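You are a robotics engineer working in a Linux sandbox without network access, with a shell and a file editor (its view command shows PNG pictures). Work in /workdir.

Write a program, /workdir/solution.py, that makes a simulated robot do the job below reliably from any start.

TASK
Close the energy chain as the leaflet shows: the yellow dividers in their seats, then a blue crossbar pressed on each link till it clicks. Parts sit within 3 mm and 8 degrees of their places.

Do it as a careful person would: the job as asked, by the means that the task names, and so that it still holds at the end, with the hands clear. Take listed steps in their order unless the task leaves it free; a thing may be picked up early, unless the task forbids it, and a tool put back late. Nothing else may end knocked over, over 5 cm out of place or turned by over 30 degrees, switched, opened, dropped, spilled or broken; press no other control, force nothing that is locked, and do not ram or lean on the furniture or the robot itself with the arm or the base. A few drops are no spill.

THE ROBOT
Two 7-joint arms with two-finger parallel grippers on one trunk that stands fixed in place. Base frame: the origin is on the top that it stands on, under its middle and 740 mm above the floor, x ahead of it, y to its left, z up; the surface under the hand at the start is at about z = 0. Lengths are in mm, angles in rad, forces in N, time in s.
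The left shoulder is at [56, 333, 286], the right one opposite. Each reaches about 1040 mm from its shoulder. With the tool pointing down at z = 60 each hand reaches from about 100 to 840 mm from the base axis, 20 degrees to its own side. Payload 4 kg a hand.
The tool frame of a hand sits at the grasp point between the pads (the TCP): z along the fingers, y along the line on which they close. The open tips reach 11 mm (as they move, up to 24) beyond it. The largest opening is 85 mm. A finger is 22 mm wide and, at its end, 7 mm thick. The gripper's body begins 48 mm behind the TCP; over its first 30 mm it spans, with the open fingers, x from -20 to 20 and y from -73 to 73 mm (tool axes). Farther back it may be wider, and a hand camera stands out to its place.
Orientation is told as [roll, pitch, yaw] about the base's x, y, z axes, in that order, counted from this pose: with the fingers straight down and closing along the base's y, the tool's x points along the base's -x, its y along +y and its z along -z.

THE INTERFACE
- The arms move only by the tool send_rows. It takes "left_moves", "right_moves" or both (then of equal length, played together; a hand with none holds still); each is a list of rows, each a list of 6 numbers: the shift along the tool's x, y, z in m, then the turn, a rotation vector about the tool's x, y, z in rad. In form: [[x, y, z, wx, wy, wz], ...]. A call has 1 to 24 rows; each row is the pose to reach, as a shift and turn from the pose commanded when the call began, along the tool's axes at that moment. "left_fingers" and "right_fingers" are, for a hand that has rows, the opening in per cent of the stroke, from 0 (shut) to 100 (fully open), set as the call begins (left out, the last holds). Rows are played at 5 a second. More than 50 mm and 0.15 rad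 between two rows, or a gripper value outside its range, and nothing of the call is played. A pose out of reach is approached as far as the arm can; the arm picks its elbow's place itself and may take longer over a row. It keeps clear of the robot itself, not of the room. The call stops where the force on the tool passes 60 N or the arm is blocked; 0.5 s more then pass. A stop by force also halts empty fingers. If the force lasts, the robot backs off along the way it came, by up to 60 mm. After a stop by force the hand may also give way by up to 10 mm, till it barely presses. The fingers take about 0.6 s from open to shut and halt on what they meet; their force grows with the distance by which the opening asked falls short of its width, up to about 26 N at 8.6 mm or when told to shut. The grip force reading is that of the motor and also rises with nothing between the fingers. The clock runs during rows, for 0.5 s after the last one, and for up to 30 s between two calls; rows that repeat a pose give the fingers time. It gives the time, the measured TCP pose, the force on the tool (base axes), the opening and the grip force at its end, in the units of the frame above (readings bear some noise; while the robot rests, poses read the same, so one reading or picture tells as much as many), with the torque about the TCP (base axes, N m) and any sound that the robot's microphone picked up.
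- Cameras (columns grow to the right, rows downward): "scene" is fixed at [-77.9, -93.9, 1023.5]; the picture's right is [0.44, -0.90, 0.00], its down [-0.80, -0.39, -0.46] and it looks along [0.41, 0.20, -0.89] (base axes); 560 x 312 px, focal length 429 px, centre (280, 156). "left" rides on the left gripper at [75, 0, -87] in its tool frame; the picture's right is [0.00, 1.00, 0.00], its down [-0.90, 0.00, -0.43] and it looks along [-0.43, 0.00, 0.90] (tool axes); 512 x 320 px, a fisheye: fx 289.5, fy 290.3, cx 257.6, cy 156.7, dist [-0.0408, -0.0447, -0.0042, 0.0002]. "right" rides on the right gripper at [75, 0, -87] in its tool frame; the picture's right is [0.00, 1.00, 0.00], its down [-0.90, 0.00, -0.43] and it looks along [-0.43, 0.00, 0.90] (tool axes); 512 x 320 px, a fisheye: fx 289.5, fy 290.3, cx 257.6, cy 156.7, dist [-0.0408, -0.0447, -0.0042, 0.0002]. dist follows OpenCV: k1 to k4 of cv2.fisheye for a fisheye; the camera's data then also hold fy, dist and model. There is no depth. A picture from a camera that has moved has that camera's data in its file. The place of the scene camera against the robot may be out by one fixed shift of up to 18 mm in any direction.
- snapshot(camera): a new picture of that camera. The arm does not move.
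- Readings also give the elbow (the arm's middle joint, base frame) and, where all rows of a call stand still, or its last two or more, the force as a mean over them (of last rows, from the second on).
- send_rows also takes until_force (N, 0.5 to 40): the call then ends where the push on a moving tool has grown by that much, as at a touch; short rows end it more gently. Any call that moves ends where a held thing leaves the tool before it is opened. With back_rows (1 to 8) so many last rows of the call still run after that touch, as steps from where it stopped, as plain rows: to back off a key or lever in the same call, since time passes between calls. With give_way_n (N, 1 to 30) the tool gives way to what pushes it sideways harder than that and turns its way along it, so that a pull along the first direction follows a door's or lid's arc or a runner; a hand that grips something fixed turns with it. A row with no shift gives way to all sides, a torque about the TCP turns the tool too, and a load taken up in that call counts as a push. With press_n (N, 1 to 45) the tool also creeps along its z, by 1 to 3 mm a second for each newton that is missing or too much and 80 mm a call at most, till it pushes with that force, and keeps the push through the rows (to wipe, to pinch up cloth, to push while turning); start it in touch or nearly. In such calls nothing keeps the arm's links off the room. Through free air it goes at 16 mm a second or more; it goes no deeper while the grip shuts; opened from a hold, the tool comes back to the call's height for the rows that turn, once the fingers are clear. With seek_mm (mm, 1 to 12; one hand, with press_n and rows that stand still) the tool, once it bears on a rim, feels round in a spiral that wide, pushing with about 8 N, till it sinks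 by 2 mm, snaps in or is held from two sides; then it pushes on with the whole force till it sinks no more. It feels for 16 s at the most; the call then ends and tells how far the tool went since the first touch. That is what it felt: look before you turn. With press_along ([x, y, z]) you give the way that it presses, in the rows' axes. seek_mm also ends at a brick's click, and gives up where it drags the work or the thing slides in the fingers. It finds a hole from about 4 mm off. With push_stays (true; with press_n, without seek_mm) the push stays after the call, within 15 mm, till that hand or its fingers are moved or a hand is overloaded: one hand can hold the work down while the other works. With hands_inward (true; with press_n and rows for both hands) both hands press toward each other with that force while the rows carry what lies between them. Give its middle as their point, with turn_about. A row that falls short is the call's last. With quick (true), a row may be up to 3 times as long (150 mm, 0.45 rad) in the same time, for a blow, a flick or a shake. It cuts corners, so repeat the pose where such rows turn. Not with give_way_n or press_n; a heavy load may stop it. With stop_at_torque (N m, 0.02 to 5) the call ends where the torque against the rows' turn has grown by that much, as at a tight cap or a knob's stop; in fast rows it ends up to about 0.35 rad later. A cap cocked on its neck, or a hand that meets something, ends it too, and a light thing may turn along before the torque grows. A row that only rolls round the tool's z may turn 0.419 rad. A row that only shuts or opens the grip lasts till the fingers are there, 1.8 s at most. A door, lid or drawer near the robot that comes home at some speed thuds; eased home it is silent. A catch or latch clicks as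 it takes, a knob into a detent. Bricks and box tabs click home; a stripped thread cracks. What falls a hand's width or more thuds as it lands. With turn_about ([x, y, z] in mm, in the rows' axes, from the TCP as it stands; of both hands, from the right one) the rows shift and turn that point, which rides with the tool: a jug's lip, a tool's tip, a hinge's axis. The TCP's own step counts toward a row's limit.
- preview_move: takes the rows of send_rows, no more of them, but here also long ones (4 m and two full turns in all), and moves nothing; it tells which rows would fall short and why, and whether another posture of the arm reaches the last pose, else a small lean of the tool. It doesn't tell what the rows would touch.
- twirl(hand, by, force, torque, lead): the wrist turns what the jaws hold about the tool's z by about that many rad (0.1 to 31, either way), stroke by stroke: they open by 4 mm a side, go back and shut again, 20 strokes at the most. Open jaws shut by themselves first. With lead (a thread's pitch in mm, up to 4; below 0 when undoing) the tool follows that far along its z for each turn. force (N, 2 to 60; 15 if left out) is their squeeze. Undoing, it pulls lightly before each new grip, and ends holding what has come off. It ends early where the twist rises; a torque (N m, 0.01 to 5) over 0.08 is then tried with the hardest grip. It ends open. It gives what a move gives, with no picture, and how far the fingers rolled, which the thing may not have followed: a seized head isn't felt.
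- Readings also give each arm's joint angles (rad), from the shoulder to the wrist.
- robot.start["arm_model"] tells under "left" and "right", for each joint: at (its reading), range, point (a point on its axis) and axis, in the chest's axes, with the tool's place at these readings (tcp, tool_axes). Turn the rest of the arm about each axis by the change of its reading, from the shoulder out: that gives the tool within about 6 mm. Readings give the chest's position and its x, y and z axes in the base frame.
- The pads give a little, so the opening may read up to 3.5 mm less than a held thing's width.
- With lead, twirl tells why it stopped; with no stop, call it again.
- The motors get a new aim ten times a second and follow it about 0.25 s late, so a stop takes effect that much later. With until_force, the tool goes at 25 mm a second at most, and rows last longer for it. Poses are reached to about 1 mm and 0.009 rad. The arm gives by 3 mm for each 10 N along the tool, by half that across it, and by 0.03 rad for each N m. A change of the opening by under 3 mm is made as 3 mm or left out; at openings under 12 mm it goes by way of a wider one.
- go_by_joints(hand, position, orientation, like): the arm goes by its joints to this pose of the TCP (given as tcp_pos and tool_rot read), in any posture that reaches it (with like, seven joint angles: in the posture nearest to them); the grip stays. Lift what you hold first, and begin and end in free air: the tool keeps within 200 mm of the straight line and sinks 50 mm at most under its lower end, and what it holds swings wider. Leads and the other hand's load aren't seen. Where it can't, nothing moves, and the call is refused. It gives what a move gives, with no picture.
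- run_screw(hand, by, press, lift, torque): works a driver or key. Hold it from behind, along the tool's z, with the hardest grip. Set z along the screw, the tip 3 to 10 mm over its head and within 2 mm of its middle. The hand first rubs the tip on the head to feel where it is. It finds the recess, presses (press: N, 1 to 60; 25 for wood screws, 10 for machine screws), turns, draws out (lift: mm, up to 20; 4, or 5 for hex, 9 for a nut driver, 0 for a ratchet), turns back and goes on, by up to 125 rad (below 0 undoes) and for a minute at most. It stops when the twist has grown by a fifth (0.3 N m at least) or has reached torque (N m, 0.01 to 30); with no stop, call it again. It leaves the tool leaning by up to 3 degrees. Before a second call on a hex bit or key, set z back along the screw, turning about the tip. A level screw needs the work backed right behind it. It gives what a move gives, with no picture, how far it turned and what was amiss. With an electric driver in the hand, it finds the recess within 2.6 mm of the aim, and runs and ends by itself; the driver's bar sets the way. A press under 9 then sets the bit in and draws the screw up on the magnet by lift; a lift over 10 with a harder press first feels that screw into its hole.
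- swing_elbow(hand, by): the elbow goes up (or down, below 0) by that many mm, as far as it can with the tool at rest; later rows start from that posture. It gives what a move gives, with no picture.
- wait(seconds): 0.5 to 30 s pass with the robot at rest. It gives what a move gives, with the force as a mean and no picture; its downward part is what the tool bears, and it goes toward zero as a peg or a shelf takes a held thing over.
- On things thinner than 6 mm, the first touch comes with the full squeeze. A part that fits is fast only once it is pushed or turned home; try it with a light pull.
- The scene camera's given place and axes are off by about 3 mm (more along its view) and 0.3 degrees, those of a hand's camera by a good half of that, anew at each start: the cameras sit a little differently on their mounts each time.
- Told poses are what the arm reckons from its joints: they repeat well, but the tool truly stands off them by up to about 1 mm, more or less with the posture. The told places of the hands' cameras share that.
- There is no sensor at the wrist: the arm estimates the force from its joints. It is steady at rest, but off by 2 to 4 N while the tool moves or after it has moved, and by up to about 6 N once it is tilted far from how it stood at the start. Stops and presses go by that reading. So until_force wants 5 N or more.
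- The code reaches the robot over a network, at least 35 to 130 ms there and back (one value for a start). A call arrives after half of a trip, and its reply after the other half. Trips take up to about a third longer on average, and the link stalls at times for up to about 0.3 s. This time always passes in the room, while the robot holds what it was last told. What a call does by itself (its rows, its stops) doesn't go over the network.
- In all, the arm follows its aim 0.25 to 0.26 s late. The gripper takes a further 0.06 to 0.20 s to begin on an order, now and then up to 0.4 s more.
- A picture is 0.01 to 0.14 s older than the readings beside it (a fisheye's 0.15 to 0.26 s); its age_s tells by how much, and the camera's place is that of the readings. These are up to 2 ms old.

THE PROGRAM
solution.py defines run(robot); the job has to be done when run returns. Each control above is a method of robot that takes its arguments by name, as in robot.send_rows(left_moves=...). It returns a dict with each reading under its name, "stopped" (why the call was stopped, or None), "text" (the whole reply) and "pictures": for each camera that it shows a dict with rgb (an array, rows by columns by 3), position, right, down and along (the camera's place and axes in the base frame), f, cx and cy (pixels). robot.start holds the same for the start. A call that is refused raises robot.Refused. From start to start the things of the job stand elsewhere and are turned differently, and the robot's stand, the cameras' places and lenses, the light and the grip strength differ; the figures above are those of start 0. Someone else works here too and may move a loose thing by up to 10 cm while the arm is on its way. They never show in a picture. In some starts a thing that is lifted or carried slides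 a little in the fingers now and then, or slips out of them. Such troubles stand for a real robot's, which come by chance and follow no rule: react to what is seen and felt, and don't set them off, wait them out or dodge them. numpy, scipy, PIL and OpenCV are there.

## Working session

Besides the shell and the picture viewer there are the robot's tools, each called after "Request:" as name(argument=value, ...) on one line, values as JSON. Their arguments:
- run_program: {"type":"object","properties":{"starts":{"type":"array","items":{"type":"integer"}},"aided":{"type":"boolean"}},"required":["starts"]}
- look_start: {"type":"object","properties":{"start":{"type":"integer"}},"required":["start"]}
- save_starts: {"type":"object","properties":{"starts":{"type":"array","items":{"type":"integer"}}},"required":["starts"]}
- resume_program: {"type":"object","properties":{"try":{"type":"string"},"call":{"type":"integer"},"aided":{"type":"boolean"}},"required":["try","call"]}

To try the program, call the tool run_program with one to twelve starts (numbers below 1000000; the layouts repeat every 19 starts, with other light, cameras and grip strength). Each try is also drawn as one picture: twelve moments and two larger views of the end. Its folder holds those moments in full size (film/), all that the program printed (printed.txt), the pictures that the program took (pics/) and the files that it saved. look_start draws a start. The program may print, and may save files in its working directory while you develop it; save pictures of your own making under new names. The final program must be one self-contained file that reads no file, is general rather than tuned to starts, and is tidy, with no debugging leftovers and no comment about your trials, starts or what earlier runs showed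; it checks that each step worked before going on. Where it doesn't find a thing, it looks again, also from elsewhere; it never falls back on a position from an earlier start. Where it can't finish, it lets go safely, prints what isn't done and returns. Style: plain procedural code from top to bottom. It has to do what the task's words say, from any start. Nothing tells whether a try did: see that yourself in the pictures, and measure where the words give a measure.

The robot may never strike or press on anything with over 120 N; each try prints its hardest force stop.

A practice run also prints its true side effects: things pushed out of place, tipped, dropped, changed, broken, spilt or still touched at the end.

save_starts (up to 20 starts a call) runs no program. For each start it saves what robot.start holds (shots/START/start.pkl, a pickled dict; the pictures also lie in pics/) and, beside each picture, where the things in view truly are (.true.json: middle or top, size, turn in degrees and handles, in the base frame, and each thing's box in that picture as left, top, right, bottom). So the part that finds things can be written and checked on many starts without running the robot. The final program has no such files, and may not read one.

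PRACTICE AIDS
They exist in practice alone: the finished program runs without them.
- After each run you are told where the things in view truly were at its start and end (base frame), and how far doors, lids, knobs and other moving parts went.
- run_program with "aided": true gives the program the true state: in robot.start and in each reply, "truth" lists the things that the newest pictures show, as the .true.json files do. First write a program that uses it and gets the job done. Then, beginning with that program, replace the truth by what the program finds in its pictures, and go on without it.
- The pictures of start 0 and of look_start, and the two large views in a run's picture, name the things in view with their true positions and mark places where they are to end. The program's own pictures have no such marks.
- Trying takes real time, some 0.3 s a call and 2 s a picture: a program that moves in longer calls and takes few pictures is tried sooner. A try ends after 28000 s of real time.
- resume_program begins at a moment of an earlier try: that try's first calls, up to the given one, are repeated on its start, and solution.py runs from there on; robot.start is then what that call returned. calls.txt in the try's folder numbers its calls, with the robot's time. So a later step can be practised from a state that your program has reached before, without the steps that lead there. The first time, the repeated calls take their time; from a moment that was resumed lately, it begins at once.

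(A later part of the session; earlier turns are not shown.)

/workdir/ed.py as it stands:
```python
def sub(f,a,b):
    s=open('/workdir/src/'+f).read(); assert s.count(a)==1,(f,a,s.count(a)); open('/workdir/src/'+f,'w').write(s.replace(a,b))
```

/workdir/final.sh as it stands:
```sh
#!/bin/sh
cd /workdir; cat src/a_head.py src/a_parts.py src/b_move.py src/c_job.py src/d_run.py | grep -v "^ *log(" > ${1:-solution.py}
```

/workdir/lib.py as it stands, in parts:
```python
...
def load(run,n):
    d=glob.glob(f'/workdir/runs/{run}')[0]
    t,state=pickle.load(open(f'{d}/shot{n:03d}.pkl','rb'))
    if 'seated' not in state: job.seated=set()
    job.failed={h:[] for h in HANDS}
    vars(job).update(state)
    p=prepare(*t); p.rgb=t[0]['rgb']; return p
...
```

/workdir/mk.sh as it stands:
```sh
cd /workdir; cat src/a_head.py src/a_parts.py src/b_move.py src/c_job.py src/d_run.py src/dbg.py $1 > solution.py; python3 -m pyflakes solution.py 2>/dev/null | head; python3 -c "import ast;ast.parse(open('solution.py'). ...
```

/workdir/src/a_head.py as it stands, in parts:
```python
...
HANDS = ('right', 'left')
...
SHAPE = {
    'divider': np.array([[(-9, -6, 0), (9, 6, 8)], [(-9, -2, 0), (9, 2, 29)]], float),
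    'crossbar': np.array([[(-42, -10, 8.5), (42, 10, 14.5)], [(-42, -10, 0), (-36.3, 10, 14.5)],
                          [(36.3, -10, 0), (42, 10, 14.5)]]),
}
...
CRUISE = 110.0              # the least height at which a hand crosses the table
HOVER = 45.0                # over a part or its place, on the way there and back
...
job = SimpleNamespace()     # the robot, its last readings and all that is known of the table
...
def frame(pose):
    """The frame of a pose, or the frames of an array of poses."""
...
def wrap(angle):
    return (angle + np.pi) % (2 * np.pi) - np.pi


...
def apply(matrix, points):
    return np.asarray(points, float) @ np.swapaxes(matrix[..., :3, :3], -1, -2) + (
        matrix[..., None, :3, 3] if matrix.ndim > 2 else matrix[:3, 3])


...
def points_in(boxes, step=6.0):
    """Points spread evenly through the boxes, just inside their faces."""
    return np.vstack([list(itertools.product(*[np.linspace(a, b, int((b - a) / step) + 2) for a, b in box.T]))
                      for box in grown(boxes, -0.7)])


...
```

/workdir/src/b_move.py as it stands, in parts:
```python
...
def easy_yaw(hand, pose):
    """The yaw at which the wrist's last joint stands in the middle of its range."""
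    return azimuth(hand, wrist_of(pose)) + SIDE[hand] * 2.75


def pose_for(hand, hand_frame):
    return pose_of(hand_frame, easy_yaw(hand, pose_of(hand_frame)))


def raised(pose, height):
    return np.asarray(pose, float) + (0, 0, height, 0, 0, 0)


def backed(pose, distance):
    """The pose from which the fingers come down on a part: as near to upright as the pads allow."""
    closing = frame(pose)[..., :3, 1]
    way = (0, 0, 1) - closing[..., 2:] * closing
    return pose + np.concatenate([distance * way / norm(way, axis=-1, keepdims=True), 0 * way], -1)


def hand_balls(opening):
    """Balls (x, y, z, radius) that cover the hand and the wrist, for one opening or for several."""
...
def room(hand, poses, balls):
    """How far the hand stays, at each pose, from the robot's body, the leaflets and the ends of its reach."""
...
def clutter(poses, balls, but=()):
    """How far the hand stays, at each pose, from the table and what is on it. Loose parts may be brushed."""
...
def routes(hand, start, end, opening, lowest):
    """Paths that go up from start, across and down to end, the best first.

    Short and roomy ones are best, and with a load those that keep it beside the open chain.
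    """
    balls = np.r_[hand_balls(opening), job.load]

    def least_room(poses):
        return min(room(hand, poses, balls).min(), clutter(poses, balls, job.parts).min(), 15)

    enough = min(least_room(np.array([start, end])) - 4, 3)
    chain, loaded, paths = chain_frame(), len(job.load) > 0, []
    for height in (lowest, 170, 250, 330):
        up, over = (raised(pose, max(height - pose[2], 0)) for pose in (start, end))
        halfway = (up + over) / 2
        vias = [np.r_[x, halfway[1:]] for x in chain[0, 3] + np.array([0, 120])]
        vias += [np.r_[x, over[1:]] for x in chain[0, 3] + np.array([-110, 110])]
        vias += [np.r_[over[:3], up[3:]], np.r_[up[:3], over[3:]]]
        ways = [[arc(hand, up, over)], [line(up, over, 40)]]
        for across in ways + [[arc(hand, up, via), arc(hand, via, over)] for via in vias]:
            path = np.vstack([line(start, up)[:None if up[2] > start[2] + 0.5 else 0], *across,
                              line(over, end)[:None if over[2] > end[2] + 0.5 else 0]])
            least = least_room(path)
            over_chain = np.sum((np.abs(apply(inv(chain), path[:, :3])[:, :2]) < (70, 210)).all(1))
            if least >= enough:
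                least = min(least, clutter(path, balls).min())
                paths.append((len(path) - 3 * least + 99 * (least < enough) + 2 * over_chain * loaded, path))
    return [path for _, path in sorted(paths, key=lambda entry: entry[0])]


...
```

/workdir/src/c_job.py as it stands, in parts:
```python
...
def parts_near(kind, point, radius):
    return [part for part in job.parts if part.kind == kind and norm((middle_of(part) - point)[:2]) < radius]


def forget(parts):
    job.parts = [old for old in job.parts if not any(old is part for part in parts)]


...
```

```bash
cd /workdir && awk '/shot 42\]/,/shot 44\]/' runs/018_start27/log.txt | cut -c1-230 | head -50
```

```text
   [shot 42] left call 208 cpu 19.19
in hand crossbar [([-0.79,  0.95,  0.71,  0.  , -0.  ,  0.  ]), 0.56, 1.0, 0.83]
   #209 send l t=315.1 n=2  [219.9 236.7  82.6] [-0.0, -0.45, 3.14] F [1.3 0.7 1.9] w 20.1 31.8  
   #210 send l t=317.4 n=8 {'l_force': 8} [220.1 236.8  68. ] [-0.0, -0.45, 3.14] F [-0.5 -1.3  2.2] w 20.1 32.1 STOP ['stopped in row 8 (left hand): touch']
short 0.71 [ 0.22 -0.11]
release crossbar [220.1  236.8   68.    -0.    -0.45   3.14] 20.1
   #211 send l t=318.8 n=3 {'fingers': 34} [220.1 236.8  68. ] [-0.0, -0.45, 3.14] F [-0.7 -1.4  1.3] w 28.8 0.1  
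   #212 send l t=320.4 n=5  [220.1 236.9 112.7] [-0.0, -0.45, 3.14] F [-0.5  0.8  0.9] w 28.8 0.1  
   [shot 43] left call 213 cpu 19.29
sits crossbar [([-1.16, -0.26]), 0.54, 1.0, 0.95]
   #214 send l t=321.8 n=3 {'fingers': 0} [206.4 235.4 125.1] [0.0, -0.3, 3.14] F [-1.  -0.6  1.5] w 0.0 25.8  
   #215 send l t=323.0 n=3  [206.7 237.5  84.9] [0.0, -0.3, 3.14] F [-0.3  1.2  2.3] w 0.0 25.5  
   #216 send l t=324.9 n=6 {'press_n': 30} [207.2 237.3  76. ] [0.0, -0.3, 3.14] F [-1.1  1.5 30.1] w 0.0 21.5  ['heard: snap']
pressed -0.33 1
   #217 send l t=326.1 n=3  [207.1 236.2 113.1] [-0.0, -0.3, -3.14] F [1.1 0.3 1.6] w 0.0 25.8  
grip crossbar [ 53.97 236.43   0.41   0.    -0.     0.64] right [32.59  0.   -0.3   0.64] 0.0 (20., 35., 0.) 34.82
   #219 send l t=330.5 n=16  [165.6 714.2 331.4] [0.0, -0.0, 2.3] F [-1.3  0.7  0.6] w 0.0 25.6  
   #221 send r t=335.4 n=20 {'fingers': 41} [ 47.6 232.7  94.3] [0.0, -0.3, 0.64] F [-0.3  0.4  1.3] w 34.8 0.0  
   #222 send r t=336.4 n=2 {'fingers': 41} [ 48.8 231.6  77.3] [-0.0, -0.3, 0.64] F [0.5 1.4 1.6] w 34.8 0.0  
   [shot 44] right call 223 cpu 20.11
```

```bash
cd /workdir && awk '/shot 50\]/,/shot 52\]/' runs/018_start29/log.txt | cut -c1-200 | head -40;  awk '/shot 44\]/,/shot 46\]/' runs/018_start27/log.txt | cut -c1-200 | head -40
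```

```text
   [shot 50] right call 251 cpu 24.95
close look crossbar True [[([ 0.87, -0.12,  0.  ,  0.  ,  0.  ,  0.  ]), 0.19, 1.0, 1.0], [([0., 0., 0., 0., 0., 0.]), 0.48, 1.0, 0.96]]
   #252 send r t=340.5 n=2  [127.7 242.1  55.1] [0.05, 0.59, -2.09] F [ 1.3 -3.4  0.7] w 35.6 0.1  
   #253 send r t=342.3 n=5 {'l_force': 8} [129.3 242.2  29.6] [0.04, 0.6, -2.09] F [ 0.  -3.2  1.5] w 35.6 0.1  
   #254 send r t=343.8 n=3 {'fingers': 0} [129.3 242.2  29.6] [0.04, 0.6, -2.08] F [ 0.8 -2.8  0.6] w 20.0 35.6  
closed 20.0 [0.14 0.07 0.66]
   #255 send r t=345.4 n=5  [127.5 242.7  75.2] [0.05, 0.6, -2.08] F [ 0.5 -2.4 -1.7] w 20.0 35.5  
place True [310.54  75.71  34.84   0.    -0.     3.14] 15.98
place True [310.54  75.71  34.84   0.    -0.    -0.  ] 16.36
place False [195.56 103.27  -0.66   0.    -0.    -1.57] 32.99
place False [145.56 103.29  -0.66   0.    -0.    -0.79] 35.42
place False [195.6  173.27  -0.66   0.    -0.    -0.  ] 36.32
place False [195.6  173.27  -0.66   0.    -0.    -1.57] 36.36
place False [145.6  173.29  -0.66   0.    -0.    -0.  ] 36.73
place False [195.63 243.27  -0.66   0.    -0.    -1.57] 36.93
place False [195.56 103.27  -0.66   0.    -0.    -0.  ] 36.95
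place False [195.6  173.27  -0.66   0.    -0.     3.14] 36.96
place False [195.63 243.27  -0.66   0.    -0.    -0.  ] 37.21
place False [195.56 103.27  -0.66   0.    -0.     3.14] 37.48
   #256 send r t=353.6 n=9 {'l_force': 8} [127.2 242.4  29.9] [0.05, 0.6, -2.08] F [ 3.4 -2.7  1.6] w 20.0 36.2  
release crossbar [127.2  242.4   29.9    0.05   0.6   -2.08] 20.0
   #257 send r t=355.0 n=3 {'fingers': 31} [127.1 242.3  29.8] [0.05, 0.6, -2.08] F [ 3.5 -2.9  1. ] w 26.0 0.0  
   #258 send r t=356.5 n=5  [125.7 243.3  74.7] [0.05, 0.6, -2.08] F [ 1.4 -2.8 -0.9] w 26.0 0.2  
   #260 send r t=358.6 n=6 {'fingers': 100} [ 96.5 186.4 196. ] [-0.0, 0.4, -2.1] F [ 1.6 -2.2 -0.2] w 85.2 0.0  
   [shot 51] right call 261 cpu 30.88
   #263 send r t=362.8 n=17 {'fingers': 100} [248.3 254.5 175.3] [0.01, -0.6, -3.14] F [ 0.8 -1.  -1.5] w 85.2 0.1  
   [shot 52] right call 264 cpu 31.05
   [shot 44] right call 223 cpu 20.11
close look crossbar False [[([ 1.3 ,  0.2 , -0.03,  0.  ,  0.  ,  0.  ]), 0.27, 1.0, 1.0]]
   #224 send r t=337.7 n=2  [ 48.8 232.5  57.7] [-0.0, -0.3, 0.64] F [0.4 0.5 2.1] w 34.8 0.0  
   #225 send r t=339.5 n=5 {'l_force': 8} [ 50.4 232.1  32.5] [0.01, -0.3, 0.64] F [ 0.1 -0.3  1.3] w 34.8 0.0  
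   #226 send r t=341.3 n=3 {'fingers': 0} [ 50.3 232.1  32.5] [0.01, -0.3, 0.64] F [ 0.2 -0.5  1.4] w 20.1 31.9  
closed 20.1 [-0.58  0.73  0.23]
   #227 send r t=342.9 n=5  [ 49.8 232.4  77.6] [-0.0, -0.3, 0.64] F [0.2 0.6 0.1] w 20.1 32.3  
place True [210.38 182.32  35.87   0.    -0.     0.  ] 11.6
place True [210.38 182.32  35.87   0.    -0.    -3.14] 12.06
place False [ 95.4  154.74   0.37   0.    -0.    -2.36] 29.46
   #229 send r t=349.8 n=20  [135.   98.2 109.3] [-0.01, -0.3, -1.23] F [0.3 0.3 1.4] w 20.1 31.9  
   #230 send r t=352.8 n=12  [100.6 159.3  77.2] [0.0, -0.3, -2.36] F [-0.2 -1.1  2.1] w 20.1 31.4  
   #231 send r t=354.0 n=3  [100.2 159.4  52.5] [0.0, -0.3, -2.36] F [ 0.1 -0.2  2.2] w 20.1 32.0  
   [shot 45] right call 232 cpu 22.45
in hand crossbar [([-0.67,  0.86, -0.16,  0.  ,  0.01,  0.  ]), 0.27, 1.0, 0.83]
   #233 send r t=355.2 n=2  [ 98.6 159.7  49.4] [0.0, -0.3, -2.36] F [ 0.6 -0.2  2.3] w 20.1 32.2  
   #234 send r t=357.4 n=8 {'l_force': 8} [ 98.9 160.3  32.5] [-0.0, -0.3, -2.35] F [-0.6 -0.3  7.5] w 20.1 31.4  
short -0.3 [-0.27  0.57]
release crossbar [ 98.9  160.3   32.5   -0.    -0.3   -2.35] 20.1
   #235 send r t=359.5 n=3 {'fingers': 54} [ 99.  160.2  32.5] [-0.0, -0.3, -2.35] F [0.3 0.1 2.2] w 45.9 0.0  
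   #236 send r t=360.9 n=4  [ 99.5 160.3  74.5] [-0.01, -0.31, -2.35] F [ 0.  -0.8  0. ] w 45.9 0.1  
   #238 send r t=364.1 n=10 {'fingers': 100} [ 95.  154.2  91. ] [0.0, -0.0, -2.1] F [-0.2 -0.1  1.1] w 84.9 0.0  
   [shot 46] right call 239 cpu 22.86
```

```bash
cd /workdir && cat > t13.py <<'E'
from lib import *
def case(run, shot, partpose, start, place):
    load(run, shot)
    job.failed={h:[] for h in HANDS}
    hand='right'
    start=np.array(start,float); start[5]=easy_yaw(hand,start)+wrap(start[5]-easy_yaw(hand,start))
    low=backed(start,-HOVER)
    held=inv(frame(low))@frame(partpose)
    forget(parts_near('crossbar',np.array(partpose[:3]),20))
    pts=apply(held,points_in(SHAPE['crossbar'],12)); job.load=np.c_[pts,np.ones(len(pts))]
    balls=np.r_[hand_balls(20),job.load]
    print('easy',easy_yaw(hand,start),'start',start)
    for z in (0,15,35,60,95,175,255):
        p=raised(start,z)[None]
        print('  up',z,room(hand,p,hand_balls(20)),room(hand,p,job.load),clutter(p,balls,job.parts))
    for pl in place:
        end=backed(pose_for(hand,frame(pl)@inv(held)),HOVER)
        print(' end',end,room(hand,end[None],balls),len(routes(hand,start,end,20,CRUISE)))
case('018_start29',50,[137.2,253,-0.54,0.04,0,-2.11],[127.5,242.7,75.2,0.05,0.6,-2.08],[[310.54,75.71,34.84,0,0,3.14],[310.54,75.71,34.84,0,0,0],[195.56,103.27,-0.66,0,0,-1.57]])
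case('018_start27',44,[55.2,236.6,0.41,0,0,0.64],[49.8,232.4,77.6,0,-0.3,0.64],[[210.38,182.32,35.87,0,0,0],[210.38,182.32,35.87,0,0,3.14],[95.4,154.74,0.37,0,0,-2.36]])
E
python3 t13.py
```

```text
easy -1.1066636353654664 start [127.5  242.7   75.2    0.05   0.6   -2.08]
  up 0 [11.33] [37.13] [43.75]
  up 15 [5.79] [37.13] [58.75]
  up 35 [1.33] [37.13] [78.75]
  up 60 [1.03] [37.13] [103.75]
  up 95 [3.05] [37.13] [138.75]
  up 175 [-5.04] [31.11] [218.75]
  up 255 [14.97] [19.18] [298.75]
 end [296.72  75.74 110.64   0.     0.6   -3.14] [65.38] 0
 end [324.36  75.71 110.64   0.     0.6    0.  ] [53.58] 0
 end [195.57  89.45  75.14   0.     0.6   -1.57] [35.17] 0
easy -1.016100681320339 start [ 49.8  232.4   77.6    0.    -0.3    0.64]
  up 0 [10.18] [8.37] [45.11]
  up 15 [10.18] [8.37] [60.11]
  up 35 [10.18] [8.37] [80.11]
  up 60 [-0.14] [8.37] [105.11]
  up 95 [-8.53] [8.37] [140.11]
  up 175 [-9.29] [6.4] [220.11]
  up 255 [2.22] [-9.91] [300.11]
 end [203.54 182.18 113.06   0.    -0.3    0.  ] [27.86] 0
 end [217.22 182.45 113.06   0.    -0.3   -3.14] [83.28] 0
 end [100.15 159.66  77.56   0.    -0.3   -2.36] [35.53] 1
```

```bash
cd /workdir && python3 - <<'E'
from ed import sub
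sub('b_move.py',"""    def least_room(poses):
        return min(room(hand, poses, balls).min(), clutter(poses, balls, job.parts).min(), 15)

    enough = min(least_room(np.array([start, end])) - 4, 3)
""","""    def gaps(poses):
        return room(hand, poses, balls).min(), clutter(poses, balls, job.parts).min()

    enough = min(*gaps(np.array([start, end])), 7) - 4
""")
sub('b_move.py',"""            least = least_room(path)
""","""            space, crowd = gaps(path)
""")
sub('b_move.py',"""            if least >= enough:
                least = min(least, clutter(path, balls).min())
""","""            if space >= min(enough, -2) and crowd >= enough:
                least = min(space, clutter(path, balls).min(), 15)
""")
E
python3 t13.py; cat >> t13.py <<'E'
E
```

```text
easy -1.1066636353654664 start [127.5  242.7   75.2    0.05   0.6   -2.08]
  up 0 [11.33] [37.13] [43.75]
  up 15 [5.79] [37.13] [58.75]
  up 35 [1.33] [37.13] [78.75]
  up 60 [1.03] [37.13] [103.75]
  up 95 [3.05] [37.13] [138.75]
  up 175 [-5.04] [31.11] [218.75]
  up 255 [14.97] [19.18] [298.75]
 end [296.72  75.74 110.64   0.     0.6   -3.14] [65.38] 14
 end [324.36  75.71 110.64   0.     0.6    0.  ] [53.58] 7
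 end [195.57  89.45  75.14   0.     0.6   -1.57] [35.17] 16
easy -1.016100681320339 start [ 49.8  232.4   77.6    0.    -0.3    0.64]
  up 0 [10.18] [8.37] [45.11]
  up 15 [10.18] [8.37] [60.11]
  up 35 [10.18] [8.37] [80.11]
  up 60 [-0.14] [8.37] [105.11]
  up 95 [-8.53] [8.37] [140.11]
  up 175 [-9.29] [6.4] [220.11]
  up 255 [2.22] [-9.91] [300.11]
 end [203.54 182.18 113.06   0.    -0.3    0.  ] [27.86] 3
 end [217.22 182.45 113.06   0.    -0.3   -3.14] [83.28] 2
 end [100.15 159.66  77.56   0.    -0.3   -2.36] [35.53] 1
```

```bash
cd /workdir && mkdir -p old/v19 && cp src/*.py old/v19/ && sh mk.sh
```

```text
(no output)
```

Request:
run_program(starts=[31,32,33,34,35,36,37,38,39,40,41,42])

```text
start 31: the program ran to its end; ended at 540 s after 360 calls; force stops 0; side effects: none; picture: runs/019_start31/film.png
truly, at the start (base frame, mm): chain divider middle [454.0, 317.0, 15.0], turned -65.0 degrees; chain divider middle [233.0, -126.0, 15.0], turned -94.0 degrees; chain divider middle [238.0, 431.0, 15.0], turned -8.0 degrees; chain divider middle [164.0, 122.0, 15.0], turned -15.0 degrees; chain divider middle [160.0, 451.0, 15.0], turned -79.0 degrees; chain divider middle [180.0, -43.0, 15.0], turned -125.0 degrees; crossbar middle [351.0, 468.0, 8.0], turned -29.0 degrees; crossbar middle [497.0, 401.0, 8.0], turned -150.0 degrees; crossbar middle [403.0, 207.0, 8.0], turned 91.0 degrees; crossbar middle [52.0, 212.0, 8.0], turned -76.0 degrees; crossbar middle [411.0, -47.0, 8.0], turned -157.0 degrees; crossbar middle [99.0, 78.0, 8.0], turned 48.0 degrees; energy chain leaflet middle [572.0, 52.0, 133.0], turned -88.0 degrees; tension spring middle [385.0, -205.0, 12.0], turned -90.0 degrees; tension spring middle [330.0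, -205.0, 12.0], turned -90.0 degrees; spacer bush middle [260.0, -205.0, 8.0], turned -90.0 degrees
truly, at the end (base frame, mm): chain divider middle [273.0, 72.0, 28.0], turned -90.0 degrees; chain divider middle [247.0, 72.0, 28.0], turned -90.0 degrees; chain divider middle [273.0, 182.0, 28.0], turned -90.0 degrees; chain divider middle [273.0, 293.0, 28.0], turned -90.0 degrees; chain divider middle [247.0, 293.0, 28.0], turned -90.0 degrees; chain divider middle [247.0, 183.0, 28.0], turned -90.0 degrees; crossbar middle [260.0, 183.0, 43.0], turned -90.0 degrees; crossbar middle [260.0, 18.0, 43.0], turned 90.0 degrees; crossbar middle [260.0, 238.0, 43.0], turned -90.0 degrees; crossbar middle [260.0, 73.0, 43.0], turned -90.0 degrees; crossbar middle [260.0, 128.0, 43.0], turned -90.0 degrees; crossbar middle [260.0, 293.0, 43.0], turned -90.0 degrees; steel tension disc middle [353.0, -423.0, 38.0], turned -90.0 degrees; brass tension disc middle [417.0, -423.0, 38.0], turned -90.0 degrees; steel tension disc middle [353.0, -359.0, 38.0], turned -90.0 degrees; brass tension disc middle [417.0, -359.0, 38.0], turned -90.0 degrees
Done: six dividers seated, six crossbars clicked on.

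start 32: the program ran to its end; ended at 501 s after 343 calls; force stops 0; side effects: none; picture: runs/019_start32/film.png
truly, at the start (base frame, mm): chain divider middle [330.0, 309.0, 15.0], turned 115.0 degrees; chain divider middle [188.0, -159.0, 15.0], turned 108.0 degrees; chain divider middle [50.0, 225.0, 15.0], turned -55.0 degrees; chain divider middle [410.0, -73.0, 15.0], turned -108.0 degrees; chain divider middle [113.0, 173.0, 15.0], turned 6.0 degrees; chain divider middle [94.0, 106.0, 15.0], turned -161.0 degrees; crossbar middle [358.0, 368.0, 8.0], turned -83.0 degrees; crossbar middle [217.0, 363.0, 8.0], turned -74.0 degrees; crossbar middle [304.0, 95.0, 8.0], turned 5.0 degrees; crossbar middle [323.0, -144.0, 8.0], turned -15.0 degrees; crossbar middle [346.0, 237.0, 8.0], turned -107.0 degrees; crossbar middle [342.0, -61.0, 8.0], turned 106.0 degrees; energy chain leaflet middle [529.0, 105.0, 133.0], turned -90.0 degrees; cone dish middle [410.0, 526.0, 11.0], turned -90.0 degrees; cone dish middle [275.0, 526.0, 11.0], turned -90.0 degrees; thumb nut middle [375.0, 633.0, 10.0], turned -90.0 degrees
truly, at the end (base frame, mm): chain divider middle [223.0, 243.0, 28.0], turned 90.0 degrees; chain divider middle [197.0, 22.0, 28.0], turned 90.0 degrees; chain divider middle [197.0, 243.0, 28.0], turned 90.0 degrees; chain divider middle [223.0, 23.0, 28.0], turned -90.0 degrees; chain divider middle [223.0, 133.0, 28.0], turned -90.0 degrees; chain divider middle [197.0, 132.0, 28.0], turned 90.0 degrees; crossbar middle [210.0, -32.0, 43.0], turned -90.0 degrees; crossbar middle [210.0, 188.0, 43.0], turned -90.0 degrees; crossbar middle [210.0, 242.0, 43.0], turned -90.0 degrees; crossbar middle [210.0, 23.0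, 43.0], turned -90.0 degrees; crossbar middle [210.0, 133.0, 43.0], turned -90.0 degrees; crossbar middle [210.0, 78.0, 43.0], turned -90.0 degrees; brass tension disc middle [367.0, -409.0, 38.0], turned -90.0 degrees; brass tension disc middle [367.0, -473.0, 38.0], turned -90.0 degrees; steel tension disc middle [303.0, -409.0, 38.0], turned -90.0 degrees; thread tension leaflet middle [529.0, -505.0, 133.0], turned -90.0 degrees
Done: six dividers seated, six crossbars clicked on.

start 33: the program ran to its end; ended at 387 s after 292 calls; force stops 0; side effects: none; picture: runs/019_start33/film.png
truly, at the start (base frame, mm): chain divider middle [492.0, 344.0, 15.0], turned -91.0 degrees; chain divider middle [89.0, 132.0, 15.0], turned 83.0 degrees; chain divider middle [346.0, 434.0, 15.0], turned 61.0 degrees; chain divider middle [197.0, -3.0, 15.0], turned 69.0 degrees; chain divider middle [396.0, 414.0, 15.0], turned -97.0 degrees; chain divider middle [481.0, 8.0, 15.0], turned 48.0 degrees; crossbar middle [205.0, 390.0, 8.0], turned -28.0 degrees; crossbar middle [443.0, 300.0, 8.0], turned -102.0 degrees; crossbar middle [158.0, 184.0, 8.0], turned 161.0 degrees; crossbar middle [519.0, -117.0, 8.0], turned -151.0 degrees; crossbar middle [418.0, 95.0, 8.0], turned 84.0 degrees; crossbar middle [296.0, -141.0, 8.0], turned 95.0 degrees; cone dish middle [510.0, 576.0, 11.0], turned -90.0 degrees; cone dish middle [375.0, 576.0, 11.0], turned -90.0 degrees; thumb nut middle [475.0, 683.0, 10.0], turned -90.0 degrees; tension spring middle [380.0, -205.0, 12.0], turned -90.0 degrees
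truly, at the end (base frame, mm): chain divider middle [297.0, 73.0, 28.0], turned -90.0 degrees; chain divider middle [323.0, 293.0, 28.0], turned 90.0 degrees; chain divider middle [324.0, 182.0, 28.0], turned -90.0 degrees; chain divider middle [297.0, 292.0, 28.0], turned 90.0 degrees; chain divider middle [323.0, 72.0, 28.0], turned -90.0 degrees; chain divider middle [297.0, 183.0, 28.0], turned 90.0 degrees; crossbar middle [310.0, 127.0, 43.0], turned -90.0 degrees; crossbar middle [310.0, 237.0, 43.0], turned -90.0 degrees; crossbar middle [310.0, 182.0, 43.0], turned 90.0 degrees; crossbar middle [310.0, 72.0, 43.0], turned 90.0 degrees; crossbar middle [310.0, 292.0, 43.0], turned 90.0 degrees; crossbar middle [310.0, 17.0, 43.0], turned 90.0 degrees; steel tension disc middle [403.0, -423.0, 38.0], turned -90.0 degrees; steel tension disc middle [403.0, -359.0, 38.0], turned -90.0 degrees; brass tension disc middle [467.0, -423.0, 38.0], turned -90.0 degrees; brass tension disc middle [467.0, -359.0, 38.0], turned -90.0 degrees
Done: six dividers seated, six crossbars clicked on.

start 34: the program ran to its end; ended at 371 s after 290 calls; force stops 0; side effects: none; picture: runs/019_start34/film.png
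truly, at the start (base frame, mm): chain divider middle [446.0, 267.0, 15.0], turned -143.0 degrees; chain divider middle [139.0, -150.0, 15.0], turned 44.0 degrees; chain divider middle [439.0, 158.0, 15.0], turned -129.0 degrees; chain divider middle [176.0, 144.0, 15.0], turned -59.0 degrees; chain divider middle [141.0, 208.0, 15.0], turned -169.0 degrees; chain divider middle [142.0, -196.0, 15.0], turned -83.0 degrees; crossbar middle [375.0, 325.0, 8.0], turned -136.0 degrees; crossbar middle [156.0, 15.0, 8.0], turned -119.0 degrees; crossbar middle [251.0, 358.0, 8.0], turned 87.0 degrees; crossbar middle [432.0, -108.0, 8.0], turned 176.0 degrees; crossbar middle [359.0, -109.0, 8.0], turned 4.0 degrees; crossbar middle [260.0, -151.0, 8.0], turned 108.0 degrees; cone dish middle [460.0, 526.0, 11.0], turned -90.0 degrees; thumb nut middle [425.0, 633.0, 10.0], turned -90.0 degrees; energy chain leaflet middle [579.0, 105.0, 133.0], turned -90.0 degrees; cone dish middle [325.0, 526.0, 11.0], turned -90.0 degrees
truly, at the end (base frame, mm): chain divider middle [247.0, 133.0, 28.0], turned -90.0 degrees; chain divider middle [273.0, 22.0, 28.0], turned 90.0 degrees; chain divider middle [273.0, 243.0, 28.0], turned -90.0 degrees; chain divider middle [273.0, 133.0, 28.0], turned -90.0 degrees; chain divider middle [247.0, 243.0, 28.0], turned -90.0 degrees; chain divider middle [247.0, 23.0, 28.0], turned -90.0 degrees; crossbar middle [260.0, 133.0, 43.0], turned -90.0 degrees; crossbar middle [260.0, 78.0, 43.0], turned -90.0 degrees; crossbar middle [260.0, 188.0, 43.0], turned 90.0 degrees; crossbar middle [260.0, -32.0, 43.0], turned -90.0 degrees; crossbar middle [260.0, 23.0, 43.0], turned 90.0 degrees; crossbar middle [260.0, 243.0, 43.0], turned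 90.0 degrees; steel tension disc middle [353.0, -409.0, 38.0], turned -90.0 degrees; brass tension disc middle [417.0, -409.0, 38.0], turned -90.0 degrees; steel tension disc middle [353.0, -473.0, 38.0], turned -90.0 degrees; brass tension disc middle [417.0, -473.0, 38.0], turned -90.0 degrees
Done: six dividers seated, six crossbars clicked on.

start 35: the program ran to its end; ended at 374 s after 287 calls; force stops 0; side effects: none; picture: runs/019_start35/film.png
truly, at the start (base frame, mm): chain divider middle [161.0, 102.0, 15.0], turned 67.0 degrees; chain divider middle [202.0, -57.0, 15.0], turned 61.0 degrees; chain divider middle [489.0, 438.0, 15.0], turned 102.0 degrees; chain divider middle [546.0, -101.0, 15.0], turned 103.0 degrees; chain divider middle [246.0, 434.0, 15.0], turned -44.0 degrees; chain divider middle [323.0, -77.0, 15.0], turned 174.0 degrees; crossbar middle [446.0, 331.0, 8.0], turned -162.0 degrees; crossbar middle [341.0, 456.0, 8.0], turned -15.0 degrees; crossbar middle [458.0, 96.0, 8.0], turned -19.0 degrees; crossbar middle [424.0, -134.0, 8.0], turned 25.0 degrees; crossbar middle [453.0, -20.0, 8.0], turned 90.0 degrees; crossbar middle [178.0, 63.0, 8.0], turned -90.0 degrees; tension spring middle [380.0, -205.0, 12.0], turned -90.0 degrees; spacer bush middle [310.0, -205.0, 8.0], turned -90.0 degrees; tension spring middle [435.0, -205.0, 12.0], turned -90.0 degrees; spacer bush middle [255.0, -205.0, 8.0], turned -90.0 degrees
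truly, at the end (base frame, mm): chain divider middle [323.0, 293.0, 28.0], turned 90.0 degrees; chain divider middle [323.0, 182.0, 28.0], turned 90.0 degrees; chain divider middle [323.0, 73.0, 28.0], turned 90.0 degrees; chain divider middle [297.0, 72.0, 28.0], turned 90.0 degrees; chain divider middle [297.0, 292.0, 28.0], turned -90.0 degrees; chain divider middle [297.0, 182.0, 28.0], turned 90.0 degrees; crossbar middle [310.0, 238.0, 43.0], turned -90.0 degrees; crossbar middle [310.0, 183.0, 43.0], turned -90.0 degrees; crossbar middle [310.0, 73.0, 43.0], turned 90.0 degrees; crossbar middle [310.0, 18.0, 43.0], turned 90.0 degrees; crossbar middle [310.0, 128.0, 43.0], turned 90.0 degrees; crossbar middle [310.0, 293.0, 43.0], turned -90.0 degrees; steel tension disc middle [403.0, -423.0, 38.0], turned -90.0 degrees; steel tension disc middle [403.0, -359.0, 38.0], turned -90.0 degrees; brass tension disc middle [467.0, -423.0, 38.0], turned -90.0 degrees; brass tension disc middle [467.0, -359.0, 38.0], turned -90.0 degrees
Done: six dividers seated, six crossbars clicked on.

start 36: the program ran to its end; ended at 429 s after 298 calls; force stops 0; side effects: none; picture: runs/019_start36/film.png
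truly, at the start (base frame, mm): chain divider middle [417.0, 261.0, 15.0], turned 4.0 degrees; chain divider middle [191.0, 158.0, 15.0], turned -172.0 degrees; chain divider middle [196.0, 296.0, 15.0], turned 39.0 degrees; chain divider middle [177.0, -159.0, 15.0], turned 12.0 degrees; chain divider middle [424.0, 387.0, 15.0], turned -143.0 degrees; chain divider middle [462.0, -4.0, 15.0], turned 62.0 degrees; crossbar middle [261.0, 423.0, 8.0], turned -170.0 degrees; crossbar middle [137.0, 214.0, 8.0], turned 153.0 degrees; crossbar middle [441.0, 171.0, 8.0], turned -105.0 degrees; crossbar middle [124.0, 73.0, 8.0], turned 47.0 degrees; crossbar middle [384.0, -111.0, 8.0], turned 60.0 degrees; crossbar middle [437.0, 58.0, 8.0], turned -115.0 degrees; cone dish middle [510.0, 576.0, 11.0], turned -90.0 degrees; energy chain leaflet middle [616.0, 137.0, 133.0], turned -90.0 degrees; cone dish middle [375.0, 576.0, 11.0], turned -90.0 degrees; thumb nut middle [475.0, 683.0, 10.0], turned -90.0 degrees
truly, at the end (base frame, mm): chain divider middle [323.0, 292.0, 28.0], turned 90.0 degrees; chain divider middle [297.0, 293.0, 28.0], turned 90.0 degrees; chain divider middle [297.0, 72.0, 28.0], turned 90.0 degrees; chain divider middle [323.0, 72.0, 28.0], turned 90.0 degrees; crossbar middle [310.0, 182.0, 43.0], turned 90.0 degrees; crossbar middle [310.0, 127.0, 43.0], turned -90.0 degrees; crossbar middle [310.0, 238.0, 43.0], turned -90.0 degrees; crossbar middle [310.0, 17.0, 43.0], turned -90.0 degrees; crossbar middle [310.0, 72.0, 43.0], turned 90.0 degrees; crossbar middle [310.0, 292.0, 43.0], turned -90.0 degrees; steel tension disc middle [403.0, -423.0, 38.0], turned -90.0 degrees; steel tension disc middle [403.0, -359.0, 38.0], turned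 -90.0 degrees; brass tension disc middle [467.0, -423.0, 38.0], turned -90.0 degrees; brass tension disc middle [467.0, -359.0, 38.0], turned -90.0 degrees; peg board middle [435.0, -455.0, 22.0], turned -90.0 degrees; tension spring middle [380.0, -260.0, 12.0], turned -90.0 degrees
Done: six dividers seated, six crossbars clicked on.

start 37: the program ran to its end; ended at 505 s after 334 calls; force stops 0; side effects: none; picture: runs/019_start37/film.png
truly, at the start (base frame, mm): chain divider middle [184.0, 155.0, 15.0], turned 89.0 degrees; chain divider middle [208.0, -9.0, 15.0], turned 135.0 degrees; chain divider middle [165.0, 297.0, 15.0], turned 59.0 degrees; chain divider middle [220.0, -184.0, 15.0], turned 105.0 degrees; chain divider middle [346.0, 401.0, 15.0], turned -28.0 degrees; chain divider middle [180.0, 84.0, 15.0], turned -124.0 degrees; crossbar middle [438.0, 366.0, 8.0], turned -144.0 degrees; crossbar middle [458.0, 152.0, 8.0], turned -80.0 degrees; crossbar middle [334.0, -88.0, 8.0], turned -77.0 degrees; crossbar middle [466.0, 101.0, 8.0], turned -88.0 degrees; crossbar middle [114.0, -2.0, 8.0], turned -103.0 degrees; crossbar middle [477.0, -120.0, 8.0], turned 180.0 degrees; cone dish middle [510.0, 576.0, 11.0], turned -90.0 degrees; cone dish middle [375.0, 576.0, 11.0], turned -90.0 degrees; energy chain leaflet middle [629.0, 155.0, 133.0], turned -90.0 degrees; tension spring middle [380.0, -205.0, 12.0], turned -90.0 degrees
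truly, at the end (base frame, mm): chain divider middle [323.0, 293.0, 28.0], turned 90.0 degrees; chain divider middle [297.0, 183.0, 28.0], turned 90.0 degrees; chain divider middle [297.0, 293.0, 28.0], turned 90.0 degrees; chain divider middle [297.0, 72.0, 28.0], turned 90.0 degrees; chain divider middle [323.0, 72.0, 28.0], turned -90.0 degrees; chain divider middle [323.0, 183.0, 28.0], turned -90.0 degrees; crossbar middle [310.0, 238.0, 43.0], turned -90.0 degrees; crossbar middle [310.0, 183.0, 43.0], turned -90.0 degrees; crossbar middle [310.0, 73.0, 43.0], turned 90.0 degrees; crossbar middle [310.0, 293.0, 43.0], turned -90.0 degrees; crossbar middle [310.0, 128.0, 43.0], turned 90.0 degrees; crossbar middle [310.0, 18.0, 43.0], turned -90.0 degrees; steel tension disc middle [403.0, -423.0, 38.0], turned -90.0 degrees; steel tension disc middle [403.0, -359.0, 38.0], turned -90.0 degrees; brass tension disc middle [467.0, -423.0, 38.0], turned -90.0 degrees; brass tension disc middle [467.0, -359.0, 38.0], turned -90.0 degrees
Done: six dividers seated, six crossbars clicked on.

start 38: the program ran to its end; ended at 428 s after 296 calls; force stops 0; side effects: none; picture: runs/019_start38/film.png
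truly, at the start (base frame, mm): chain divider middle [458.0, 351.0, 15.0], turned -22.0 degrees; chain divider middle [294.0, -155.0, 15.0], turned -103.0 degrees; chain divider middle [198.0, 303.0, 15.0], turned 158.0 degrees; chain divider middle [564.0, -154.0, 15.0], turned 70.0 degrees; chain divider middle [223.0, 376.0, 15.0], turned -116.0 degrees; chain divider middle [513.0, -143.0, 15.0], turned -134.0 degrees; crossbar middle [119.0, 212.0, 8.0], turned -68.0 degrees; crossbar middle [445.0, 204.0, 8.0], turned -78.0 degrees; crossbar middle [420.0, 33.0, 8.0], turned -159.0 degrees; crossbar middle [149.0, 58.0, 8.0], turned -90.0 degrees; crossbar middle [167.0, 117.0, 8.0], turned 60.0 degrees; crossbar middle [421.0, -104.0, 8.0], turned -17.0 degrees; cone dish middle [375.0, 526.0, 11.0], turned -90.0 degrees; cone dish middle [510.0, 526.0, 11.0], turned -90.0 degrees; energy chain leaflet middle [629.0, 105.0, 133.0], turned -90.0 degrees; tension spring middle [380.0, -255.0, 12.0], turned -90.0 degrees
truly, at the end (base frame, mm): chain divider middle [323.0, 132.0, 28.0], turned -90.0 degrees; chain divider middle [297.0, 133.0, 28.0], turned -90.0 degrees; chain divider middle [323.0, 243.0, 28.0], turned -90.0 degrees; chain divider middle [297.0, 22.0, 28.0], turned 90.0 degrees; chain divider middle [297.0, 242.0, 28.0], turned -90.0 degrees; chain divider middle [323.0, 22.0, 28.0], turned -90.0 degrees; crossbar middle [310.0, -32.0, 43.0], turned -90.0 degrees; crossbar middle [310.0, 188.0, 43.0], turned -90.0 degrees; crossbar middle [310.0, 243.0, 43.0], turned -90.0 degrees; crossbar middle [310.0, 133.0, 43.0], turned -90.0 degrees; crossbar middle [310.0, 78.0, 43.0], turned -90.0 degrees; crossbar middle [310.0, 23.0, 43.0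], turned 90.0 degrees; steel tension disc middle [403.0, -409.0, 38.0], turned -90.0 degrees; steel tension disc middle [403.0, -473.0, 38.0], turned -90.0 degrees; brass tension disc middle [467.0, -409.0, 38.0], turned -90.0 degrees; brass tension disc middle [467.0, -473.0, 38.0], turned -90.0 degrees
Done: six dividers seated, six crossbars clicked on.

start 39: the program ran to its end; ended at 392 s after 296 calls; force stops 0; side effects: none; picture: runs/019_start39/film.png
truly, at the start (base frame, mm): chain divider middle [166.0, 166.0, 15.0], turned 108.0 degrees; chain divider middle [211.0, 211.0, 15.0], turned -158.0 degrees; chain divider middle [401.0, 311.0, 15.0], turned 166.0 degrees; chain divider middle [391.0, -160.0, 15.0], turned -86.0 degrees; chain divider middle [210.0, 284.0, 15.0], turned 121.0 degrees; chain divider middle [316.0, -94.0, 15.0], turned -36.0 degrees; crossbar middle [451.0, 211.0, 8.0], turned -128.0 degrees; crossbar middle [392.0, 447.0, 8.0], turned 149.0 degrees; crossbar middle [463.0, 336.0, 8.0], turned -151.0 degrees; crossbar middle [456.0, 108.0, 8.0], turned -26.0 degrees; crossbar middle [497.0, -86.0, 8.0], turned -120.0 degrees; crossbar middle [127.0, 80.0, 8.0], turned -53.0 degrees; tension spring middle [380.0, -205.0, 12.0], turned -90.0 degrees; tension spring middle [435.0, -205.0, 12.0], turned -90.0 degrees; energy chain leaflet middle [614.0, 181.0, 133.0], turned -87.0 degrees; spacer bush middle [310.0, -205.0, 8.0], turned -90.0 degrees
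truly, at the end (base frame, mm): chain divider middle [297.0, 183.0, 28.0], turned 90.0 degrees; chain divider middle [323.0, 293.0, 28.0], turned -90.0 degrees; chain divider middle [323.0, 182.0, 28.0], turned 90.0 degrees; chain divider middle [297.0, 73.0, 28.0], turned -90.0 degrees; chain divider middle [297.0, 293.0, 28.0], turned -90.0 degrees; chain divider middle [323.0, 73.0, 28.0], turned -90.0 degrees; crossbar middle [310.0, 293.0, 43.0], turned -90.0 degrees; crossbar middle [310.0, 183.0, 43.0], turned 90.0 degrees; crossbar middle [310.0, 238.0, 43.0], turned -90.0 degrees; crossbar middle [310.0, 128.0, 43.0], turned 90.0 degrees; crossbar middle [310.0, 18.0, 43.0], turned -90.0 degrees; crossbar middle [310.0, 73.0, 43.0], turned -90.0 degrees; steel tension disc middle [403.0, -423.0, 38.0], turned -90.0 degrees; steel tension disc middle [403.0, -359.0, 38.0], turned -90.0 degrees; brass tension disc middle [467.0, -423.0, 38.0], turned -90.0 degrees; brass tension disc middle [467.0, -359.0, 38.0], turned -90.0 degrees
Done: six dividers seated, six crossbars clicked on.

start 40: the program ran to its end; ended at 583 s after 387 calls; force stops 0; side effects: none; picture: runs/019_start40/film.png
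truly, at the start (base frame, mm): chain divider middle [548.0, 529.0, 15.0], turned 10.0 degrees; chain divider middle [366.0, -71.0, 15.0], turned 86.0 degrees; chain divider middle [514.0, 487.0, 15.0], turned -84.0 degrees; chain divider middle [212.0, -32.0, 15.0], turned -149.0 degrees; chain divider middle [410.0, 362.0, 15.0], turned -174.0 degrees; chain divider middle [419.0, 69.0, 15.0], turned 98.0 degrees; crossbar middle [411.0, 450.0, 8.0], turned 170.0 degrees; crossbar middle [96.0, 460.0, 8.0], turned 175.0 degrees; crossbar middle [195.0, 365.0, 8.0], turned -116.0 degrees; crossbar middle [342.0, 543.0, 8.0], turned -163.0 degrees; crossbar middle [119.0, 180.0, 8.0], turned 9.0 degrees; crossbar middle [191.0, 193.0, 8.0], turned 25.0 degrees; cone dish middle [375.0, 676.0, 11.0], turned -90.0 degrees; cone dish middle [510.0, 676.0, 11.0], turned -90.0 degrees; cone dish middle [240.0, 676.0, 11.0], turned -90.0 degrees; tension spring middle [380.0, -105.0, 12.0], turned -90.0 degrees
truly, at the end (base frame, mm): chain divider middle [323.0, 173.0, 28.0], turned -90.0 degrees; chain divider middle [297.0, 173.0, 28.0], turned 90.0 degrees; chain divider middle [297.0, 392.0, 28.0], turned 91.0 degrees; chain divider middle [297.0, 283.0, 28.0], turned -90.0 degrees; chain divider middle [323.0, 393.0, 28.0], turned 90.0 degrees; chain divider middle [323.0, 282.0, 28.0], turned 90.0 degrees; crossbar middle [310.0, 393.0, 43.0], turned 90.0 degrees; crossbar middle [310.0, 118.0, 43.0], turned -90.0 degrees; crossbar middle [310.0, 283.0, 43.0], turned 90.0 degrees; crossbar middle [310.0, 338.0, 43.0], turned -90.0 degrees; crossbar middle [310.0, 173.0, 43.0], turned -90.0 degrees; crossbar middle [310.0, 228.0, 43.0], turned -90.0 degrees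; steel tension disc middle [403.0, -323.0, 38.0], turned -90.0 degrees; brass tension disc middle [467.0, -323.0, 38.0], turned -90.0 degrees; steel tension disc middle [403.0, -259.0, 38.0], turned -90.0 degrees; peg board middle [435.0, -355.0, 22.0], turned -90.0 degrees
Done: six dividers seated, six crossbars clicked on.

start 41: the program ran to its end; ended at 626 s after 439 calls; force stops 0; side effects: none; picture: runs/019_start41/film.png
truly, at the start (base frame, mm): chain divider middle [133.0, 124.0, 15.0], turned 47.0 degrees; chain divider middle [440.0, -8.0, 15.0], turned 33.0 degrees; chain divider middle [415.0, 400.0, 15.0], turned -23.0 degrees; chain divider middle [245.0, -193.0, 15.0], turned 149.0 degrees; chain divider middle [129.0, 166.0, 15.0], turned -143.0 degrees; chain divider middle [66.0, -61.0, 15.0], turned -78.0 degrees; crossbar middle [286.0, 374.0, 8.0], turned 165.0 degrees; crossbar middle [403.0, 270.0, 8.0], turned 54.0 degrees; crossbar middle [421.0, 165.0, 8.0], turned -116.0 degrees; crossbar middle [397.0, 63.0, 8.0], turned 68.0 degrees; crossbar middle [384.0, -88.0, 8.0], turned 5.0 degrees; crossbar middle [426.0, -177.0, 8.0], turned 107.0 degrees; energy chain leaflet middle [580.0, 114.0, 133.0], turned -90.0 degrees; cone dish middle [460.0, 526.0, 11.0], turned -90.0 degrees; cone dish middle [325.0, 526.0, 11.0], turned -90.0 degrees; thumb nut middle [425.0, 633.0, 10.0], turned -90.0 degrees
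truly, at the end (base frame, mm): chain divider middle [247.0, 243.0, 28.0], turned 90.0 degrees; chain divider middle [247.0, 133.0, 28.0], turned -90.0 degrees; chain divider middle [274.0, 133.0, 28.0], turned -90.0 degrees; chain divider middle [247.0, 23.0, 28.0], turned 90.0 degrees; chain divider middle [273.0, 243.0, 28.0], turned -90.0 degrees; chain divider middle [273.0, 23.0, 28.0], turned 90.0 degrees; crossbar middle [260.0, 188.0, 43.0], turned 90.0 degrees; crossbar middle [260.0, -32.0, 43.0], turned 90.0 degrees; crossbar middle [260.0, 133.0, 43.0], turned -90.0 degrees; crossbar middle [260.0, 78.0, 43.0], turned 90.0 degrees; crossbar middle [260.0, 23.0, 43.0], turned 90.0 degrees; crossbar middle [260.0, 243.0, 43.0], turned 90.0 degrees; steel tension disc middle [353.0, -409.0, 38.0], turned -90.0 degrees; brass tension disc middle [417.0, -409.0, 38.0], turned -90.0 degrees; steel tension disc middle [353.0, -473.0, 38.0], turned -90.0 degrees; brass tension disc middle [417.0, -473.0, 38.0], turned -90.0 degrees
Done: six dividers seated, six crossbars clicked on.

start 42: the program ran to its end; ended at 418 s after 296 calls; force stops 0; side effects: none; picture: runs/019_start42/film.png
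truly, at the start (base frame, mm): chain divider middle [143.0, 314.0, 15.0], turned -61.0 degrees; chain divider middle [410.0, 175.0, 15.0], turned 60.0 degrees; chain divider middle [410.0, 607.0, 15.0], turned -37.0 degrees; chain divider middle [415.0, 249.0, 15.0], turned -151.0 degrees; chain divider middle [180.0, 612.0, 15.0], turned -115.0 degrees; chain divider middle [346.0, 26.0, 15.0], turned 50.0 degrees; crossbar middle [113.0, 545.0, 8.0], turned 116.0 degrees; crossbar middle [468.0, 397.0, 8.0], turned 11.0 degrees; crossbar middle [191.0, 487.0, 8.0], turned -169.0 degrees; crossbar middle [466.0, 302.0, 8.0], turned -82.0 degrees; crossbar middle [97.0, 226.0, 8.0], turned -94.0 degrees; crossbar middle [407.0, 62.0, 8.0], turned 165.0 degrees; tension spring middle [435.0, -5.0, 12.0], turned -90.0 degrees; tension spring middle [380.0, -5.0, 12.0], turned -90.0 degrees; cone dish middle [375.0, 776.0, 11.0], turned -90.0 degrees; tension spring middle [435.0, -60.0, 12.0], turned -90.0 degrees
truly, at the end (base frame, mm): chain divider middle [297.0, 382.0, 28.0], turned 90.0 degrees; chain divider middle [297.0, 492.0, 28.0], turned 90.0 degrees; chain divider middle [323.0, 492.0, 28.0], turned -90.0 degrees; chain divider middle [324.0, 383.0, 28.0], turned 90.0 degrees; crossbar middle [310.0, 327.0, 43.0], turned 90.0 degrees; crossbar middle [310.0, 382.0, 43.0], turned 90.0 degrees; crossbar middle [310.0, 437.0, 43.0], turned 90.0 degrees; crossbar middle [310.0, 492.0, 43.0], turned -89.0 degrees; crossbar middle [310.0, 217.0, 43.0], turned -90.0 degrees; crossbar middle [310.0, 272.0, 43.0], turned -90.0 degrees; cone dish middle [240.0, 776.0, 11.0], turned -90.0 degrees; steel tension disc middle [403.0, -223.0, 38.0], turned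 -90.0 degrees; brass tension disc middle [467.0, -223.0, 38.0], turned -90.0 degrees; peg board middle [435.0, -255.0, 22.0], turned -90.0 degrees; thread tension leaflet middle [629.0, -255.0, 133.0], turned -90.0 degrees; steel tension disc middle [403.0, -159.0, 38.0], turned -90.0 degrees
Done: six dividers seated, six crossbars clicked on.
```

```bash
cd /workdir; cat st.py | head -30; python3 st.py 019; cat t10.py; python3 t10.py 019_start36 019_start42
```

```text
import sys,re,glob,numpy as np
num=lambda l:[float(x) for x in re.findall(r'-?\d+\.?\d*',l)]
for d in sorted(sum([glob.glob(f'/workdir/runs/{a}*') for a in sys.argv[1:]],[])):
    shot=0; out=[]; L=open(d+'/log.txt').read().split('\n'); n=0
    for i,l in enumerate(L):
        m=re.match(r'   \[shot (\d+)',l)
        if m: shot=m.group(1)
        if l.startswith('in hand'):
            v=num(l); n+=1
            if len(v)<9: out.append(f'{shot}:{l[8]} none'); continue
            if max(abs(v[0]),abs(v[2]))>2.4 or abs(v[4])>0.08 or v[6]>0.6 or v[7]<0.8:
                sh=[num(k)[0] for k in L[i:i+7] if 'short' in k[:11]]
                out.append(f'{shot}:{l[8]} x{v[0]} z{v[2]} p{v[4]} m{v[6]} c{v[7]} s{v[8]} {sh}')
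        if l.startswith(('LOST','MISSED')): out.append(f'{shot}:{l[:6]}')
        if l.startswith('SEEK'): out.append(f'{shot}:seek{num(l)[0]}')
    print(d.split('/')[-1],n,' | '.join(out[:14]))
019_start31 13 14:d x-0.34 z0.33 p0.0 m0.07 c0.0 s0.0 [6.29, 1.09] | 14:seek1.09 | 44:c x-12.26 z4.54 p-0.19 m0.6 c0.7 s0.86 [0.61] | 47:c x-12.99 z4.93 p-0.21 m0.74 c0.68 s0.85 [1.33]
019_start32 12 53:LOST c
019_start33 12 20:seek2.81
019_start34 12 47:c x-3.4 z-0.69 p-0.03 m0.33 c1.0 s0.83 [0.53]
019_start35 12 
019_start36 12 20:seek2.27
019_start37 13 14:d x-0.01 z-0.2 p-0.08 m0.69 c1.0 s0.5 [0.7] | 43:c x-3.61 z0.1 p-0.05 m0.26 c0.95 s0.84 [14.63, 1.53] | 43:seek1.53 | 46:c x-7.59 z3.25 p-0.13 m0.57 c0.72 s0.85 [0.51] | 49:c x-7.14 z2.1 p-0.12 m0.58 c0.77 s0.85 [0.92] | 59:c x-6.0 z1.35 p-0.09 m0.38 c0.85 s0.84 [17.7, 1.6] | 59:seek1.6 | 62:c x-3.57 z1.02 p-0.06 m0.32 c0.86 s0.84 [16.53, 0.93] | 62:seek0.93
019_start38 12 14:seek0.47 | 45:c x-3.98 z0.66 p-0.06 m0.24 c0.87 s0.85 [14.45, 1.65] | 45:seek1.65 | 51:seek0.36
019_start39 12 
019_start40 14 14:seek3.64 | 15:seek3.19 | 38:LOST c
019_start41 16 20:d none | 22:LOST d | 35:d x0.28 z-2.3 p-0.06 m0.61 c1.0 s0.69 [-2.87] | 40:d x2.86 z-3.62 p0.07 m0.49 c1.0 s0.63 [-0.9] | 45:d x-0.66 z-3.25 p0.08 m0.18 c1.0 s0.6 [-3.56] | 53:d none | 68:c x-1.09 z-2.66 p-0.01 m0.19 c1.0 s0.83 [0.69] | 71:c x-3.24 z-0.2 p-0.02 m0.18 c1.0 s0.84 [0.45]
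019_start42 12 16:d x2.18 z1.67 p-0.01 m0.15 c0.0 s0.0 [8.4, 0.4] | 16:seek0.4 | 34:c x-0.77 z1.23 p-0.09 m0.26 c1.0 s0.88 [4.91, 0.91] | 34:seek0.91 | 40:c x-2.47 z-0.7 p-0.02 m0.17 c1.0 s0.85 [0.03] | 46:c x-2.5 z-0.62 p-0.02 m0.19 c1.0 s0.84 [0.11]
# the pictures of the divider check and the last crossbar picture of each run
from lib import *
import re
ims=[]
for run in sys.argv[1:]:
    L=open(f'runs/{run}/log.txt').read(); last=len(glob.glob(f'runs/{run}/shot*.pkl'))-1
    n=int(re.findall(r'\[shot (\d+)\]',L[:L.index('grip crossbar')])[-1])
    for k in (n-4,n-2,n,last): ims.append(tag(cv2.resize(load(run,k).rgb,None,fx=.7,fy=.7,interpolation=cv2.INTER_AREA),run[4:]+' '+str(k)))
sheet(ims,4)
```

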